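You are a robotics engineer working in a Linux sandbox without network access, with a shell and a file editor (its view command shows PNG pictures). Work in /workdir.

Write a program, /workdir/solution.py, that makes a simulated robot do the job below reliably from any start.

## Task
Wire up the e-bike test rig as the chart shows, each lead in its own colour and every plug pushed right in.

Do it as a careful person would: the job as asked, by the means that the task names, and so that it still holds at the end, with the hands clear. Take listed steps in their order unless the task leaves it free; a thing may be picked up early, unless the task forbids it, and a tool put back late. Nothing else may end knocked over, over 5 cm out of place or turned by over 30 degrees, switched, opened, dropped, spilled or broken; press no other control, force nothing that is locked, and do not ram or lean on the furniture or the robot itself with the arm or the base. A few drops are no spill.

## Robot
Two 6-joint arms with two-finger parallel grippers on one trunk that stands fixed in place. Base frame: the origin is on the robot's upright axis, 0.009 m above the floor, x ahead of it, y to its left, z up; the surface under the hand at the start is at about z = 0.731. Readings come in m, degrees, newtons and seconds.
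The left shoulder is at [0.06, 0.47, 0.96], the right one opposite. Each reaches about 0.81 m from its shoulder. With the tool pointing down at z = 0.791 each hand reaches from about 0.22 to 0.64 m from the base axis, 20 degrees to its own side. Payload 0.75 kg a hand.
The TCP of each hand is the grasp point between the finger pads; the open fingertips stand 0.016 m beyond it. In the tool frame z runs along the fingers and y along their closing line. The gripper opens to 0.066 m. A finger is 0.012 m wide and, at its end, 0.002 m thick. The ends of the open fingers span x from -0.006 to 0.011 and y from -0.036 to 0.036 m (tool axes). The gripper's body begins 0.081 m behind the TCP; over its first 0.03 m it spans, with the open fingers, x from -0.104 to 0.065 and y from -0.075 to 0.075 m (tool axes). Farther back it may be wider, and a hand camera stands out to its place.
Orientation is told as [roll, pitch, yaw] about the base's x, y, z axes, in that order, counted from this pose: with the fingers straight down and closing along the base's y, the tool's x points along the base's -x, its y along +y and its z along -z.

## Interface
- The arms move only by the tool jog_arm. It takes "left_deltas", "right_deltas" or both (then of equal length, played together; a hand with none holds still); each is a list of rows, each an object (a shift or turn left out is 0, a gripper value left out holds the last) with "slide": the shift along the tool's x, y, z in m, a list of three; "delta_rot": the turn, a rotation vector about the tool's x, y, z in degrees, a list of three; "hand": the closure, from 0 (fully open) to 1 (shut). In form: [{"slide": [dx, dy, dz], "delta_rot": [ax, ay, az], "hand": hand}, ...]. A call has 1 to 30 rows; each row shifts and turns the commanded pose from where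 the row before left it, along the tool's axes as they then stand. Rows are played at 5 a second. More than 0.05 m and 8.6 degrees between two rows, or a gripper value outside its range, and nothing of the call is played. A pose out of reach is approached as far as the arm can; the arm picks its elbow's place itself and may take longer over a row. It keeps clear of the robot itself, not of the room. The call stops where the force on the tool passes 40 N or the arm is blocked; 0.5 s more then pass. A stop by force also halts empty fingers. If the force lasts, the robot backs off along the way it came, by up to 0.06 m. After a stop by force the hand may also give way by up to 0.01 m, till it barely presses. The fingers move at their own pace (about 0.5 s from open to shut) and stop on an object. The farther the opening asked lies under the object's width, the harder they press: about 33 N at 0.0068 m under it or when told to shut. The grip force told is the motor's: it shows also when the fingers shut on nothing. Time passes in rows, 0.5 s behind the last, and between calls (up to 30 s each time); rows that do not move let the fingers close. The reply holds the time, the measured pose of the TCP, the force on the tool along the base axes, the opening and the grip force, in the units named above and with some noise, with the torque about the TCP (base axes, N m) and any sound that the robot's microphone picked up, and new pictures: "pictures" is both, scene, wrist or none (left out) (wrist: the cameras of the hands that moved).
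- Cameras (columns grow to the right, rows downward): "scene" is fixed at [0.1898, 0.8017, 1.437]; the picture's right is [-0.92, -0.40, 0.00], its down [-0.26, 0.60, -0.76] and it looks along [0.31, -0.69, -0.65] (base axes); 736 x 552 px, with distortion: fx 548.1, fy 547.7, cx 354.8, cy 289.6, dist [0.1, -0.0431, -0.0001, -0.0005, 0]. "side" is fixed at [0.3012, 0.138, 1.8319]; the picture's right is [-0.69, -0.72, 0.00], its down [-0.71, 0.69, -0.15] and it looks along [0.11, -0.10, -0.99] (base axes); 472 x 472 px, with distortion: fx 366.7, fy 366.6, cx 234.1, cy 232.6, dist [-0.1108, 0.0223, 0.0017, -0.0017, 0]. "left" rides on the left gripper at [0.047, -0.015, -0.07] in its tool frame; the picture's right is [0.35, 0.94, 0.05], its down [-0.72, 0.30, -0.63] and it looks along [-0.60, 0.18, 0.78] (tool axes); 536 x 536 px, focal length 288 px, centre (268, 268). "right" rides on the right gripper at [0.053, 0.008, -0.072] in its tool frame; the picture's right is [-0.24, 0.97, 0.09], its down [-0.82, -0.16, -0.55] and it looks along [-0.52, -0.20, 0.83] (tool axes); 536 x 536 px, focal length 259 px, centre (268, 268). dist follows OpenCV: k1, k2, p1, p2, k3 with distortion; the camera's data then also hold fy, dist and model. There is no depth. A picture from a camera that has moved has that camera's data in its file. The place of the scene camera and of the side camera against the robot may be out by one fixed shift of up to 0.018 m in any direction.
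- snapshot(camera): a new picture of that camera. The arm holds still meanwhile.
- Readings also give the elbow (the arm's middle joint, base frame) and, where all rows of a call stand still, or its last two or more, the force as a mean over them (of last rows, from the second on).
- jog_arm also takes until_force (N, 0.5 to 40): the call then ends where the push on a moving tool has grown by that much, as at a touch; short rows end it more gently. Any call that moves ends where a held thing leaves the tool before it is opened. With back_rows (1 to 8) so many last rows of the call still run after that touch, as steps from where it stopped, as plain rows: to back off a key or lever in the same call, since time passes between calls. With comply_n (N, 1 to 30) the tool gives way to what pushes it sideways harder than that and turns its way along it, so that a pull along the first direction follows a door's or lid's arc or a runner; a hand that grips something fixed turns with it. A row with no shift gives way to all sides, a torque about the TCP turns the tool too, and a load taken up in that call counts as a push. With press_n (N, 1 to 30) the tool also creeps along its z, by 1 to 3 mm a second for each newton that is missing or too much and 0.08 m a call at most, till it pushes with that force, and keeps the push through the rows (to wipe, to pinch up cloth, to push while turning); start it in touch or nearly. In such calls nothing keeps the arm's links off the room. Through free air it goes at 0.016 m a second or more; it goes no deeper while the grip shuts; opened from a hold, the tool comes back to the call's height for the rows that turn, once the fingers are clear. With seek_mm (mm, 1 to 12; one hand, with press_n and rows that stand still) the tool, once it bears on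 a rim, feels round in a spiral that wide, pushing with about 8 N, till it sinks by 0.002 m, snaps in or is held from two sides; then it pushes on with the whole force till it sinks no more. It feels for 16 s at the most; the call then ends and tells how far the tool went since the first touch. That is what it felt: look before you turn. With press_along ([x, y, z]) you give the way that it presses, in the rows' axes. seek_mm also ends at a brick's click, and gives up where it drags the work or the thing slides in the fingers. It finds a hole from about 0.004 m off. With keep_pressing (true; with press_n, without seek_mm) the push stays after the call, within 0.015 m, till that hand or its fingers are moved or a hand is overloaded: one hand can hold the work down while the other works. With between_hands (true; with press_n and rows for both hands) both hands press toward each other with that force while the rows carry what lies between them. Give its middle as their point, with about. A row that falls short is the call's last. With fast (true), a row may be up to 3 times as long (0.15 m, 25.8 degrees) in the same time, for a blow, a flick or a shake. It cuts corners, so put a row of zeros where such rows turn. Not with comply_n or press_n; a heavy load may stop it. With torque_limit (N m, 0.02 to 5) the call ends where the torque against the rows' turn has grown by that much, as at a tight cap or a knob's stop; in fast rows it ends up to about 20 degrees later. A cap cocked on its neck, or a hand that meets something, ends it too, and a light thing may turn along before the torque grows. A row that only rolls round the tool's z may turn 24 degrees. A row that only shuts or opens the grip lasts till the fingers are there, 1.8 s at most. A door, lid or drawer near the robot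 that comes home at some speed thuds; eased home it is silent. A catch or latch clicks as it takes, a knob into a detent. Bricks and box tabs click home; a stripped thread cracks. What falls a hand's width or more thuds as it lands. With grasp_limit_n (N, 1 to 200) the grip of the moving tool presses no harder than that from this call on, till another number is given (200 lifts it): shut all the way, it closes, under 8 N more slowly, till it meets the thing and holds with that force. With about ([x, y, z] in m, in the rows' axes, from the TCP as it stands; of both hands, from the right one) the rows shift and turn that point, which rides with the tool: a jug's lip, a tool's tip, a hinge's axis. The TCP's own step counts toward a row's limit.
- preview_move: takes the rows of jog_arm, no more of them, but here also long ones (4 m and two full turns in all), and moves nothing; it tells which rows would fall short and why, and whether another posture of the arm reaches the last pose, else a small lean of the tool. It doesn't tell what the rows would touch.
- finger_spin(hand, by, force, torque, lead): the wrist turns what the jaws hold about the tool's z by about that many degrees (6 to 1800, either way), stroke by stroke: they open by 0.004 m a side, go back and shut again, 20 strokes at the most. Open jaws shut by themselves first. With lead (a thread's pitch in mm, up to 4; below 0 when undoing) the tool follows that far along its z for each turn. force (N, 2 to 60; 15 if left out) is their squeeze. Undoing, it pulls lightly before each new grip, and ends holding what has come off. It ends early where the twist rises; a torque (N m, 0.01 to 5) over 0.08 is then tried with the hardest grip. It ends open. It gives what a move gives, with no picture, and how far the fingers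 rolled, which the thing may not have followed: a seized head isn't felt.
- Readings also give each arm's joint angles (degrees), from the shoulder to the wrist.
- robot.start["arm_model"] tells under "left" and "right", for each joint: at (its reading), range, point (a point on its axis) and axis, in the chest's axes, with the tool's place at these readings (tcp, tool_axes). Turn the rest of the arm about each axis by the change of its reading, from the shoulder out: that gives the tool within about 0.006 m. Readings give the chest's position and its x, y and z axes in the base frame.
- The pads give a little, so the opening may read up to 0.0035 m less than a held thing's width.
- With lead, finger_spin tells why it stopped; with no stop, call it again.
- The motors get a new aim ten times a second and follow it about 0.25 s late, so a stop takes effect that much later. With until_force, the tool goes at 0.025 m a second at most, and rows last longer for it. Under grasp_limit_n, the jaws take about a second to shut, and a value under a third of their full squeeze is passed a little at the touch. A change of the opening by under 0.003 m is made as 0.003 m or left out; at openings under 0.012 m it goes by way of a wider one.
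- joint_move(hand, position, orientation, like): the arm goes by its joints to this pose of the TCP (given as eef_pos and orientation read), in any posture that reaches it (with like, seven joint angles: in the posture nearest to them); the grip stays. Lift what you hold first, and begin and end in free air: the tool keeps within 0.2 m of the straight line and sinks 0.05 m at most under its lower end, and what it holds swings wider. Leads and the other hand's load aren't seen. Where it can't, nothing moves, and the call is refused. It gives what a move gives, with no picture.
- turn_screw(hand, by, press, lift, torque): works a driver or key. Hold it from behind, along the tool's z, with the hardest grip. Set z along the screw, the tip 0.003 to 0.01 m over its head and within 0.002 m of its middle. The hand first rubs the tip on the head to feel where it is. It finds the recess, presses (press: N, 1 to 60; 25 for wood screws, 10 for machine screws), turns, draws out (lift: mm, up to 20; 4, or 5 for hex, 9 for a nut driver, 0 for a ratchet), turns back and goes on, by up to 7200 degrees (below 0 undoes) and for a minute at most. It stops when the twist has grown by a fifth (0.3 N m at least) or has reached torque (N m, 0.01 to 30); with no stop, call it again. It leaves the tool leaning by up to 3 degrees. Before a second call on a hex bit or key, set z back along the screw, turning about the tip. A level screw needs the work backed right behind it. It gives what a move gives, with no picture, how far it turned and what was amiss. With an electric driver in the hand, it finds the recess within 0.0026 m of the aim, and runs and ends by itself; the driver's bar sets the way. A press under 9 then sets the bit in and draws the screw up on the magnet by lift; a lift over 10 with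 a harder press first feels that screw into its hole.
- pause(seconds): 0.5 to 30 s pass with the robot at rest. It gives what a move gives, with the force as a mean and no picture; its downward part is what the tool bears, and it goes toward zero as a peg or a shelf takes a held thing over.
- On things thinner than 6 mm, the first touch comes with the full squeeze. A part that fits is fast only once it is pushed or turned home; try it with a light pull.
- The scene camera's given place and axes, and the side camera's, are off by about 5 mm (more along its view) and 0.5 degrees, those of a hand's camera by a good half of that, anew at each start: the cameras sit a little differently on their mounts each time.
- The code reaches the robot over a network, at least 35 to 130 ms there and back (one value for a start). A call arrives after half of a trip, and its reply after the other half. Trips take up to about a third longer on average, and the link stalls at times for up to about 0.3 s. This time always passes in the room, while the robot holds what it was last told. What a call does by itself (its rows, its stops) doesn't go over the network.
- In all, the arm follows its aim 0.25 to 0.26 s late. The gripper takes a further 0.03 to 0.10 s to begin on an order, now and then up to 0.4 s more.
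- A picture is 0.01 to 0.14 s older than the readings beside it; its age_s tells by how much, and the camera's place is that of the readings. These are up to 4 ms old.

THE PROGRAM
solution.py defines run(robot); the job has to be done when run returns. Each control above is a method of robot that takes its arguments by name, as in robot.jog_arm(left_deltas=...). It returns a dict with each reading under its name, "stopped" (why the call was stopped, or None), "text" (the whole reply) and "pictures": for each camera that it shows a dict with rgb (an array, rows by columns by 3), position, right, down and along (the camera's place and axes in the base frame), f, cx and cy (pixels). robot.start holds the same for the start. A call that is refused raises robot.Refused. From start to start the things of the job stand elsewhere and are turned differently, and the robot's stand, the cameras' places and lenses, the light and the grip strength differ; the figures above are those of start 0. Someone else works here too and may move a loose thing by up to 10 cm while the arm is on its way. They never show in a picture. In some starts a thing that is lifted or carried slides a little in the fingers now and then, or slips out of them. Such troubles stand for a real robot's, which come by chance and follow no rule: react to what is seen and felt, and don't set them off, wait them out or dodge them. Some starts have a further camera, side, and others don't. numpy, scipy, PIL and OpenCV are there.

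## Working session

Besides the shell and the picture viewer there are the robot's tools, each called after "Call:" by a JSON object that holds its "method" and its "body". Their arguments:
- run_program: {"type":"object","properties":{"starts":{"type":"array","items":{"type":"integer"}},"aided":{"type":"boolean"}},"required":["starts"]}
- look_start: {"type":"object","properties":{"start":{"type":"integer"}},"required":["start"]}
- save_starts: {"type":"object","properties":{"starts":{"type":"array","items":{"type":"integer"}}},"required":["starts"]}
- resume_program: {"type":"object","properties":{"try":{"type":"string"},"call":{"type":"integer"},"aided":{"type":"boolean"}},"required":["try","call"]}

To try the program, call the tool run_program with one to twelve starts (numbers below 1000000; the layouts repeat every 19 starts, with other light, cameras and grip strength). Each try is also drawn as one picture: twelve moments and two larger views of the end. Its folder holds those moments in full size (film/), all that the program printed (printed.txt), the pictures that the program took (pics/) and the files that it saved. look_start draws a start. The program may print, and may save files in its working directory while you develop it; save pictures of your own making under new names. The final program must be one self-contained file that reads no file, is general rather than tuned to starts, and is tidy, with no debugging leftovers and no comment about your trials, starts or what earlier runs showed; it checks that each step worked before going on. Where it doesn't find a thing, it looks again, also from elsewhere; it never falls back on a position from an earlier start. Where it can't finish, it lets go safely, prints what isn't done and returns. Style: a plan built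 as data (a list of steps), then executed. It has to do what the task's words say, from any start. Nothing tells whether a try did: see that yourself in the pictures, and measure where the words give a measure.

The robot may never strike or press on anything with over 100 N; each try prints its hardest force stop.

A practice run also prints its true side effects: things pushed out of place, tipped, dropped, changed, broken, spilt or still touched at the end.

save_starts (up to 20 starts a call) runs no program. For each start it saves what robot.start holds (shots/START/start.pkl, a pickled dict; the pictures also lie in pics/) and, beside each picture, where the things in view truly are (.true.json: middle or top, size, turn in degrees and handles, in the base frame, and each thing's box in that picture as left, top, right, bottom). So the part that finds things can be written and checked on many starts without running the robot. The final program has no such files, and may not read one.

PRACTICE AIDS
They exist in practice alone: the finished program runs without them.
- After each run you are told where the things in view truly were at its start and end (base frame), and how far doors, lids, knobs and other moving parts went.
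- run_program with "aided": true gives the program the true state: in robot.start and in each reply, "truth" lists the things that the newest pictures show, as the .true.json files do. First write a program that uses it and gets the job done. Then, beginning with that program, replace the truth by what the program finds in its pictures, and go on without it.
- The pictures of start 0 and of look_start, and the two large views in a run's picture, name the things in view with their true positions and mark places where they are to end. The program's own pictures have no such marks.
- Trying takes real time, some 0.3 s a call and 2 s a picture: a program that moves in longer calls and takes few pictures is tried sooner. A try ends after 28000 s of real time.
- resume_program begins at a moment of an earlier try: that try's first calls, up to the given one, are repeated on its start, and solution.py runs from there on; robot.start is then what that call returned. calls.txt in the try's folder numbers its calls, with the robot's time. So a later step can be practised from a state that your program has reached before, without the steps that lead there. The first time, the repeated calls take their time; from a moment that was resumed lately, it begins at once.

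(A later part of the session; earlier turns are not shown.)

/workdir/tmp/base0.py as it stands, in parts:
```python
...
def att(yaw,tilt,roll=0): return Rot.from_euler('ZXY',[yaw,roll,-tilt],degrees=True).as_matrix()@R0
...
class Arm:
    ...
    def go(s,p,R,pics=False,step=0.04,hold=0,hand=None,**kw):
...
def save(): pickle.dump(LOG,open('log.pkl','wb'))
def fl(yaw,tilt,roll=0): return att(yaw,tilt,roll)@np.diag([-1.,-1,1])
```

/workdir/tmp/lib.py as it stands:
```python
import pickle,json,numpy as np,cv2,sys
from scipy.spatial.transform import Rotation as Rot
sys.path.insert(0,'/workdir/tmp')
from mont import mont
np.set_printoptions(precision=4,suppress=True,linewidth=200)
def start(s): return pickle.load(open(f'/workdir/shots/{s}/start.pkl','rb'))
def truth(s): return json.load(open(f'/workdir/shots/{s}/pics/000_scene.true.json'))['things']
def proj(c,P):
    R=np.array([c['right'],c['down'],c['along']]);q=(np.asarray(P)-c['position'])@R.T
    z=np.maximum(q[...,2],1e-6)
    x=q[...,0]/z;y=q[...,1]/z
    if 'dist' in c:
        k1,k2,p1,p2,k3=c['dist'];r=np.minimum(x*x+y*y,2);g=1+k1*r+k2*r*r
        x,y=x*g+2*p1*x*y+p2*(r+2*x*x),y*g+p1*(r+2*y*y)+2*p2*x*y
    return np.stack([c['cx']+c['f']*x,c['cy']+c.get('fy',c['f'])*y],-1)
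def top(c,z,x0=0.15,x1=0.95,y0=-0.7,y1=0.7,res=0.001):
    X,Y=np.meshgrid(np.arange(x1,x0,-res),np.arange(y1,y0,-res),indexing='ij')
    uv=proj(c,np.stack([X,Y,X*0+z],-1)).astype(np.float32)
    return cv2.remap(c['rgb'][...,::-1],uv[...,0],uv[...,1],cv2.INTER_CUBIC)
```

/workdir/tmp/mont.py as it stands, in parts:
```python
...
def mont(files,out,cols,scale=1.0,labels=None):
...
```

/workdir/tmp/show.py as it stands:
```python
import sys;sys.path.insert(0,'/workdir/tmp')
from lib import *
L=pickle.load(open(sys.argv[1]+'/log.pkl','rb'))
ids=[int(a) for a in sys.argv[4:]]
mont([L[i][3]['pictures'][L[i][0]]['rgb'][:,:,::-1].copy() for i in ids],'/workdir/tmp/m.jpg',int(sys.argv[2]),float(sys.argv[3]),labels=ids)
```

```bash
cd /workdir; cat tmp/base0.py > solution.py; cat >> solution.py <<'E'
def run(robot):
    t0=time.time()
    L=Arm(robot,'left');R=Arm(robot,'right')
    R.go([0.3,-0.35,1.0],att(0,0))
    L.go([0.36,0.17,0.93],att(0,45),True)
    L.go([0.45,0.12,1.0],att(0,50),True)
    L.go([0.52,0.12,1.04],att(0,40),True)
    for y in (0.05,0.13,0.21,0.3,0.385,0.46):
        L.go([0.53,y,0.87],att(0,15,-10),True)
    L.go([0.42,0.3,0.9],att(-90,0))
    for y in (0.46,0.385,0.3,0.21,0.13,0.05):
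        L.go([0.545,y,0.86],fl(0,30,-15),True)
    for y in (0.05,0.13,0.21,0.3,0.385,0.46):
        L.go([0.52,y,0.80],fl(0,30,-15),True)
    L.go([0.3,0.4,1.0],fl(60,0))
    for y in (0.04,-0.08,-0.165,-0.25):
        R.go([0.52,y,0.87],att(0,20,20),True)
    R.go([0.42,-0.2,0.9],att(90,0))
    for y in (-0.25,-0.165,-0.08,0.0):
        R.go([0.535,y,0.86],fl(0,30,20),True)
    for y in (0.0,-0.08,-0.165,-0.25):
        R.go([0.51,y,0.80],fl(0,30,20),True)
    save()
    print('real',time.time()-t0)
E
```

```text
(no output)
```

Call:
{"method": "run_program", "body": {"starts": [0]}}

```text
start 0: the program ran to its end; ended at 55 s after 37 calls; force stops 0; side effects: none; picture: runs/005_start0/film.png
truly, at the start (base frame, m): yellow lead middle [0.431, -0.004, 0.747]; yellow plug middle [0.436, 0.122, 0.737], turned -4.0 degrees; yellow plug middle [0.484, 0.103, 0.737], turned -26.0 degrees; red lead middle [0.376, -0.114, 0.736]; red plug middle [0.305, -0.22, 0.737], turned 156.0 degrees; red plug middle [0.35, -0.232, 0.737], turned 158.0 degrees; purple lead middle [0.417, -0.165, 0.736]; purple plug middle [0.385, -0.285, 0.737], turned 173.0 degrees; purple plug middle [0.435, -0.29, 0.737], turned -1.0 degrees; green lead middle [0.279, 0.319, 0.731]; green plug middle [0.318, 0.438, 0.737], turned -30.0 degrees; green plug middle [0.359, 0.414, 0.737], turned -30.0 degrees; orange lead middle [0.291, 0.103, 0.734]; orange plug middle [0.306, 0.227, 0.737], turned -18.0 degrees; orange plug middle [0.352, 0.212, 0.737], turned -14.0 degrees; blue lead middle [0.443, 0.342, 0.734]
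truly, at the end (base frame, m): yellow lead middle [0.431, -0.004, 0.747]; yellow plug middle [0.436, 0.122, 0.737], turned -4.0 degrees; yellow plug middle [0.484, 0.103, 0.737], turned -26.0 degrees; red lead middle [0.376, -0.114, 0.736]; red plug middle [0.305, -0.22, 0.737], turned 156.0 degrees; red plug middle [0.35, -0.232, 0.737], turned 158.0 degrees; purple lead middle [0.417, -0.165, 0.736]; purple plug middle [0.385, -0.285, 0.737], turned 173.0 degrees; purple plug middle [0.435, -0.29, 0.737], turned -1.0 degrees; green lead middle [0.279, 0.319, 0.731]; green plug middle [0.318, 0.438, 0.737], turned -30.0 degrees; green plug middle [0.359, 0.414, 0.737], turned -30.0 degrees; orange lead middle [0.291, 0.103, 0.734]; orange plug middle [0.306, 0.227, 0.737], turned -18.0 degrees; orange plug middle [0.352, 0.212, 0.737], turned -14.0 degrees; blue lead middle [0.443, 0.342, 0.734]
[0.545 0.05  0.86 ] err mm [68.1 11.8 12.4] deg [-1.2  5.5 13.2] F [-1.9, 2.1, 1.2] w 0.0659 0.1 None
left t 26.6 cmd [0.52 0.05 0.8 ] err mm [77.4 15.5 20.4] deg [-1.   4.4 13.4] F [8.3, -5.1, 6.1] w 0.0657 0.1 None
left t 27.6 cmd [0.52 0.13 0.8 ] err mm [ 42.2 -16.4  19.4] deg [-1.9  4.5 11.1] F [5.0, -6.8, 5.2] w 0.0651 0.1 None
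left t 28.6 cmd [0.52 0.21 0.8 ] err mm [29.7  3.3  2.8] deg [-0.7  6.2 13.8] F [4.7, -3.2, -2.4] w 0.0659 0.1 None
left t 29.7 cmd [0.52 0.3  0.8 ] err mm [ 7.6 -1.4  3.3] deg [-1.   6.2 13.3] F [4.0, -2.4, -3.3] w 0.0659 0.0 None
left t 30.9 cmd [0.52  0.385 0.8  ] err mm [-12.5  -5.    2.9] deg [-1.4  6.2 13. ] F [4.2, 0.1, -2.0] w 0.0659 0.1 None
left t 31.7 cmd [0.52 0.46 0.8 ] err mm [-17.3 -56.5   4.6] deg [-1.2  6.2 13.6] F [3.8, -1.6, -2.2] w 0.0659 0.0 None
left t 34.3 cmd [0.3 0.4 1. ] err mm [ 21.7 -97.   23.3] deg [-0.1  5.9 13.6] F [-0.8, -0.4, -2.7] w 0.0659 0.0 None
right t 37.4 cmd [0.52 0.04 0.87] err mm [ 0.5 -1.8  2.3] deg [-0.1  0.1 -0.1] F [-5.7, -6.6, -0.1] w 0.0659 0.0 None
right t 38.6 cmd [ 0.52 -0.08  0.87] err mm [ -0.6   0.8 -11. ] deg [-0.7  1.  -0.3] F [5.5, 4.4, 0.1] w 0.0659 0.2 None
right t 39.8 cmd [ 0.52  -0.165  0.87 ] err mm [ -1.7   0.2 -10.6] deg [-0.3  1.2 -0.1] F [5.4, 3.5, -0.9] w 0.0659 0.0 None
right t 40.9 cmd [ 0.52 -0.25  0.87] err mm [-1.6  2.1 -8.8] deg [ 0.1  1.1 -0. ] F [4.9, 1.9, -1.1] w 0.0659 0.1 None
right t 44.3 cmd [ 0.42 -0.2   0.9 ] err mm [-1.7 -0.5 -6.4] deg [ 0.1  1.  -0.4] F [-1.6, -0.8, -1.7] w 0.0659 0.1 None
right t 47.5 cmd [ 0.535 -0.25   0.86 ] err mm [1.  2.6 5.8] deg [ 0.4 -0.2  0.4] F [1.3, 0.2, 2.4] w 0.0659 0.1 None
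right t 48.6 cmd [ 0.535 -0.165  0.86 ] err mm [-3.8  0.2  1.3] deg [0.4 0.3 0.3] F [-4.4, -2.5, 0.2] w 0.0659 0.1 None
right t 49.8 cmd [ 0.535 -0.08   0.86 ] err mm [-3.3 -0.3  2. ] deg [0.2 0.3 0.2] F [-3.2, -3.6, 0.4] w 0.0659 0.0 None
right t 50.8 cmd [0.535 0.    0.86 ] err mm [-3.5  2.3  3. ] deg [-0.   0.3  0.6] F [-4.4, -4.3, 1.1] w 0.0659 0.0 None
right t 51.8 cmd [0.51 0.   0.8 ] err mm [2.1 2.8 9.5] deg [ 0.4 -0.   0.1] F [-0.1, 0.8, 1.7] w 0.0659 0.1 None
right t 52.8 cmd [ 0.51 -0.08  0.8 ] err mm [-1.6 -1.8 -8. ] deg [-0.7  1.2 -0.4] F [3.5, 4.1, -3.1] w 0.0659 0.1 None
right t 53.9 cmd [ 0.51  -0.165  0.8  ] err mm [-1.3 -1.2 -8. ] deg [-0.5  1.1  0.1] F [3.0, 3.6, -3.7] w 0.0659 0.2 None
right t 55.1 cmd [ 0.51 -0.25  0.8 ] err mm [-1.9 11.2 -7. ] deg [-0.5  1.1  0.2] F [3.7, 1.6, -2.7] w 0.0659 0.1 None
real 53.575767993927
```

```bash
cd /workdir; python3 - <<'E'
import pickle
L=pickle.load(open('runs/005_start0/log.pkl','rb'))
for i,(h,p,R,r) in enumerate(L):
    ex=[l for l in r['text'].split('\n') if 'reach' in l or 'short' in l or 'sound' in l]
    if i in range(9,20) or ex or i>33: print(i,h,p,r[h+'_eef_pos'],r[h+'_joint angles'],ex)
E
python3 tmp/show.py runs/005_start0 4 0.93 1 3 5 8 30 32 33 35
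```

```text
9 left [0.53 0.46 0.87] [0.5293, 0.4593, 0.8646] [-3.3, 22.0, 0.0, 100.5, 15.8, 44.6, -11.7] []
10 left [0.42 0.3  0.9 ] [0.4177, 0.3006, 0.8924] [25.1, 15.0, 0.0, 103.3, 0.4, 62.7, -64.8] []
11 left [0.545 0.46  0.86 ] [0.5234, 0.4309, 0.868] [1.7, 15.9, 0.0, 113.2, 18.1, 24.3, -175.0] ['left hand out of reach, approached as far as the arm can: row 12 (row 12: joint 6 at its end (1 is at the shoulder); short by 0.017 m and 7.0 degrees)']
12 left [0.545 0.385 0.86 ] [0.5385, 0.3581, 0.8698] [12.2, 19.2, 0.0, 107.3, 5.5, 25.1, -153.9] []
13 left [0.545 0.3   0.86 ] [0.5598, 0.28, 0.8686] [21.7, 26.1, 0.0, 95.9, -4.8, 29.7, -136.4] []
14 left [0.545 0.21  0.86 ] [0.5811, 0.1915, 0.8705] [30.3, 35.9, 0.0, 78.1, -10.5, 38.8, -124.9] []
15 left [0.545 0.13  0.86 ] [0.5981, 0.1125, 0.8708] [36.5, 48.5, 0.0, 54.5, -12.1, 50.8, -120.2] []
16 left [0.545 0.05  0.86 ] [0.6131, 0.0618, 0.8724] [39.6, 68.5, 0.0, 15.1, -11.8, 70.4, -120.9] ['left hand out of reach, approached as far as the arm can: row 2 (row 2: joint 2 at its end (1 is at the shoulder); short by 0.03 m and 0.0 degrees)']
17 left [0.52 0.05 0.8 ] [0.5974, 0.0655, 0.8204] [40.6, 60.1, 0.0, 42.2, -16.0, 51.9, -114.3] []
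18 left [0.52 0.13 0.8 ] [0.5622, 0.1136, 0.8194] [38.5, 45.1, 0.0, 72.0, -16.9, 35.8, -114.0] []
19 left [0.52 0.21 0.8 ] [0.5497, 0.2133, 0.8028] [30.2, 36.7, 0.0, 91.4, -16.1, 26.0, -118.4] []
22 left [0.52 0.46 0.8 ] [0.5027, 0.4035, 0.8046] [6.6, 22.1, 0.0, 119.3, 21.5, 11.9, -174.9] ['left hand out of reach, approached as far as the arm can: row 1 (row 1: joint 6 at its end (1 is at the shoulder); short by 0.014 m and 1.0 degrees)']
34 right [ 0.51 -0.08  0.8 ] [0.5084, -0.0818, 0.792] [43.4, 42.4, 0.0, 85.5, -22.1, 20.0, -112.2] []
35 right [ 0.51  -0.165  0.8  ] [0.5087, -0.1662, 0.792] [35.0, 34.9, 0.0, 100.9, -13.4, 10.2, -127.2] []
36 right [ 0.51 -0.25  0.8 ] [0.5081, -0.2388, 0.793] [26.2, 30.0, 0.0, 110.7, 28.7, 5.8, -176.3] ['right hand out of reach, approached as far as the arm can: row 3 (row 3: joint 6 at its end (1 is at the shoulder); short by 0.009 m and 1.0 degrees)']
```

View /workdir/tmp/m.jpg

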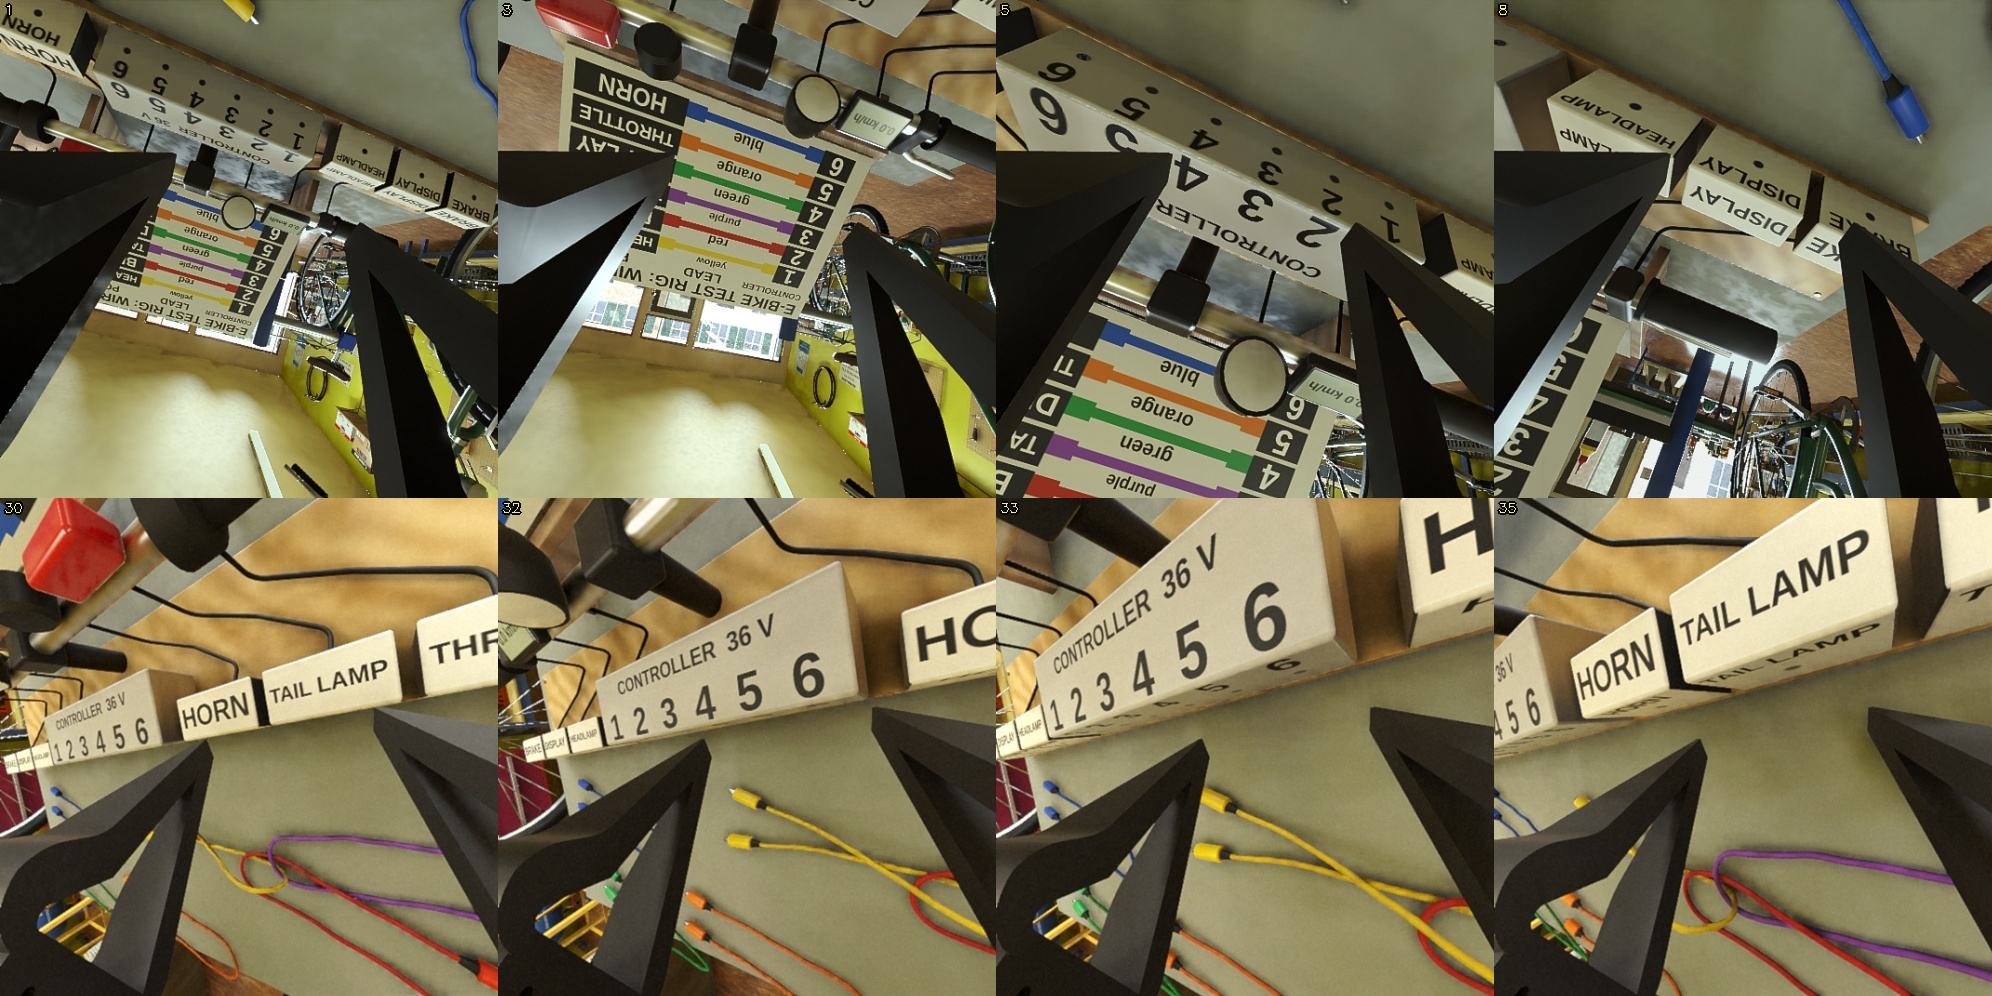

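```bash
cd /workdir; cat > tmp/ba5.py <<'E'
import sys;sys.path.insert(0,'tmp')
from ba2 import *
E,q=pickle.load(open('tmp/rigcams.pkl','rb'))
L=pickle.load(open('runs/005_start0/log.pkl','rb'))
def plane(c,O,ex,ey,w,h,res):
    Y,X=np.meshgrid((np.arange(int(round(h/res)))+.5)*res,(np.arange(int(round(w/res)))+.5)*res,indexing='ij')
    uv=proj(c,np.array(O)+X[...,None]*ex+Y[...,None]*ey).astype(np.float32)
    return cv2.remap(c['rgb'][...,::-1],uv[...,0],uv[...,1],cv2.INTER_CUBIC)
if __name__=='__main__':
    ims=[]
    for i,z in((17,.034),(3,.034),(2,.028),(1,.028),(19,.028),(20,.028)):
        im=plane(E[i],[0.08,0.4,z],np.array([0,-1,0]),np.array([-1,0,0]),0.8,0.09,0.0004)
        im[::25,::5]=(0,0,255);im[::5,::25]=(0,0,255);ims.append(im)
    mont(ims,'tmp/m.jpg',1,1)
    m=(q[:,0]>0.2)&(q[:,0]<0.35)&(abs((q[:,0]-.21)*1.73+.09-q[:,2])<0.015)
    Q=q[m];c=Q.mean(0);u,s,v=np.linalg.svd(Q-c);print(c,v,s/np.sqrt(len(Q)))
E
python3 tmp/ba5.py
```

```text
[ 0.2607 -0.0443  0.1798] [[-0.0064 -0.9999  0.0131]
 [ 0.4853  0.0083  0.8743]
 [ 0.8743 -0.012  -0.4852]] [0.1096 0.0551 0.0008]
```

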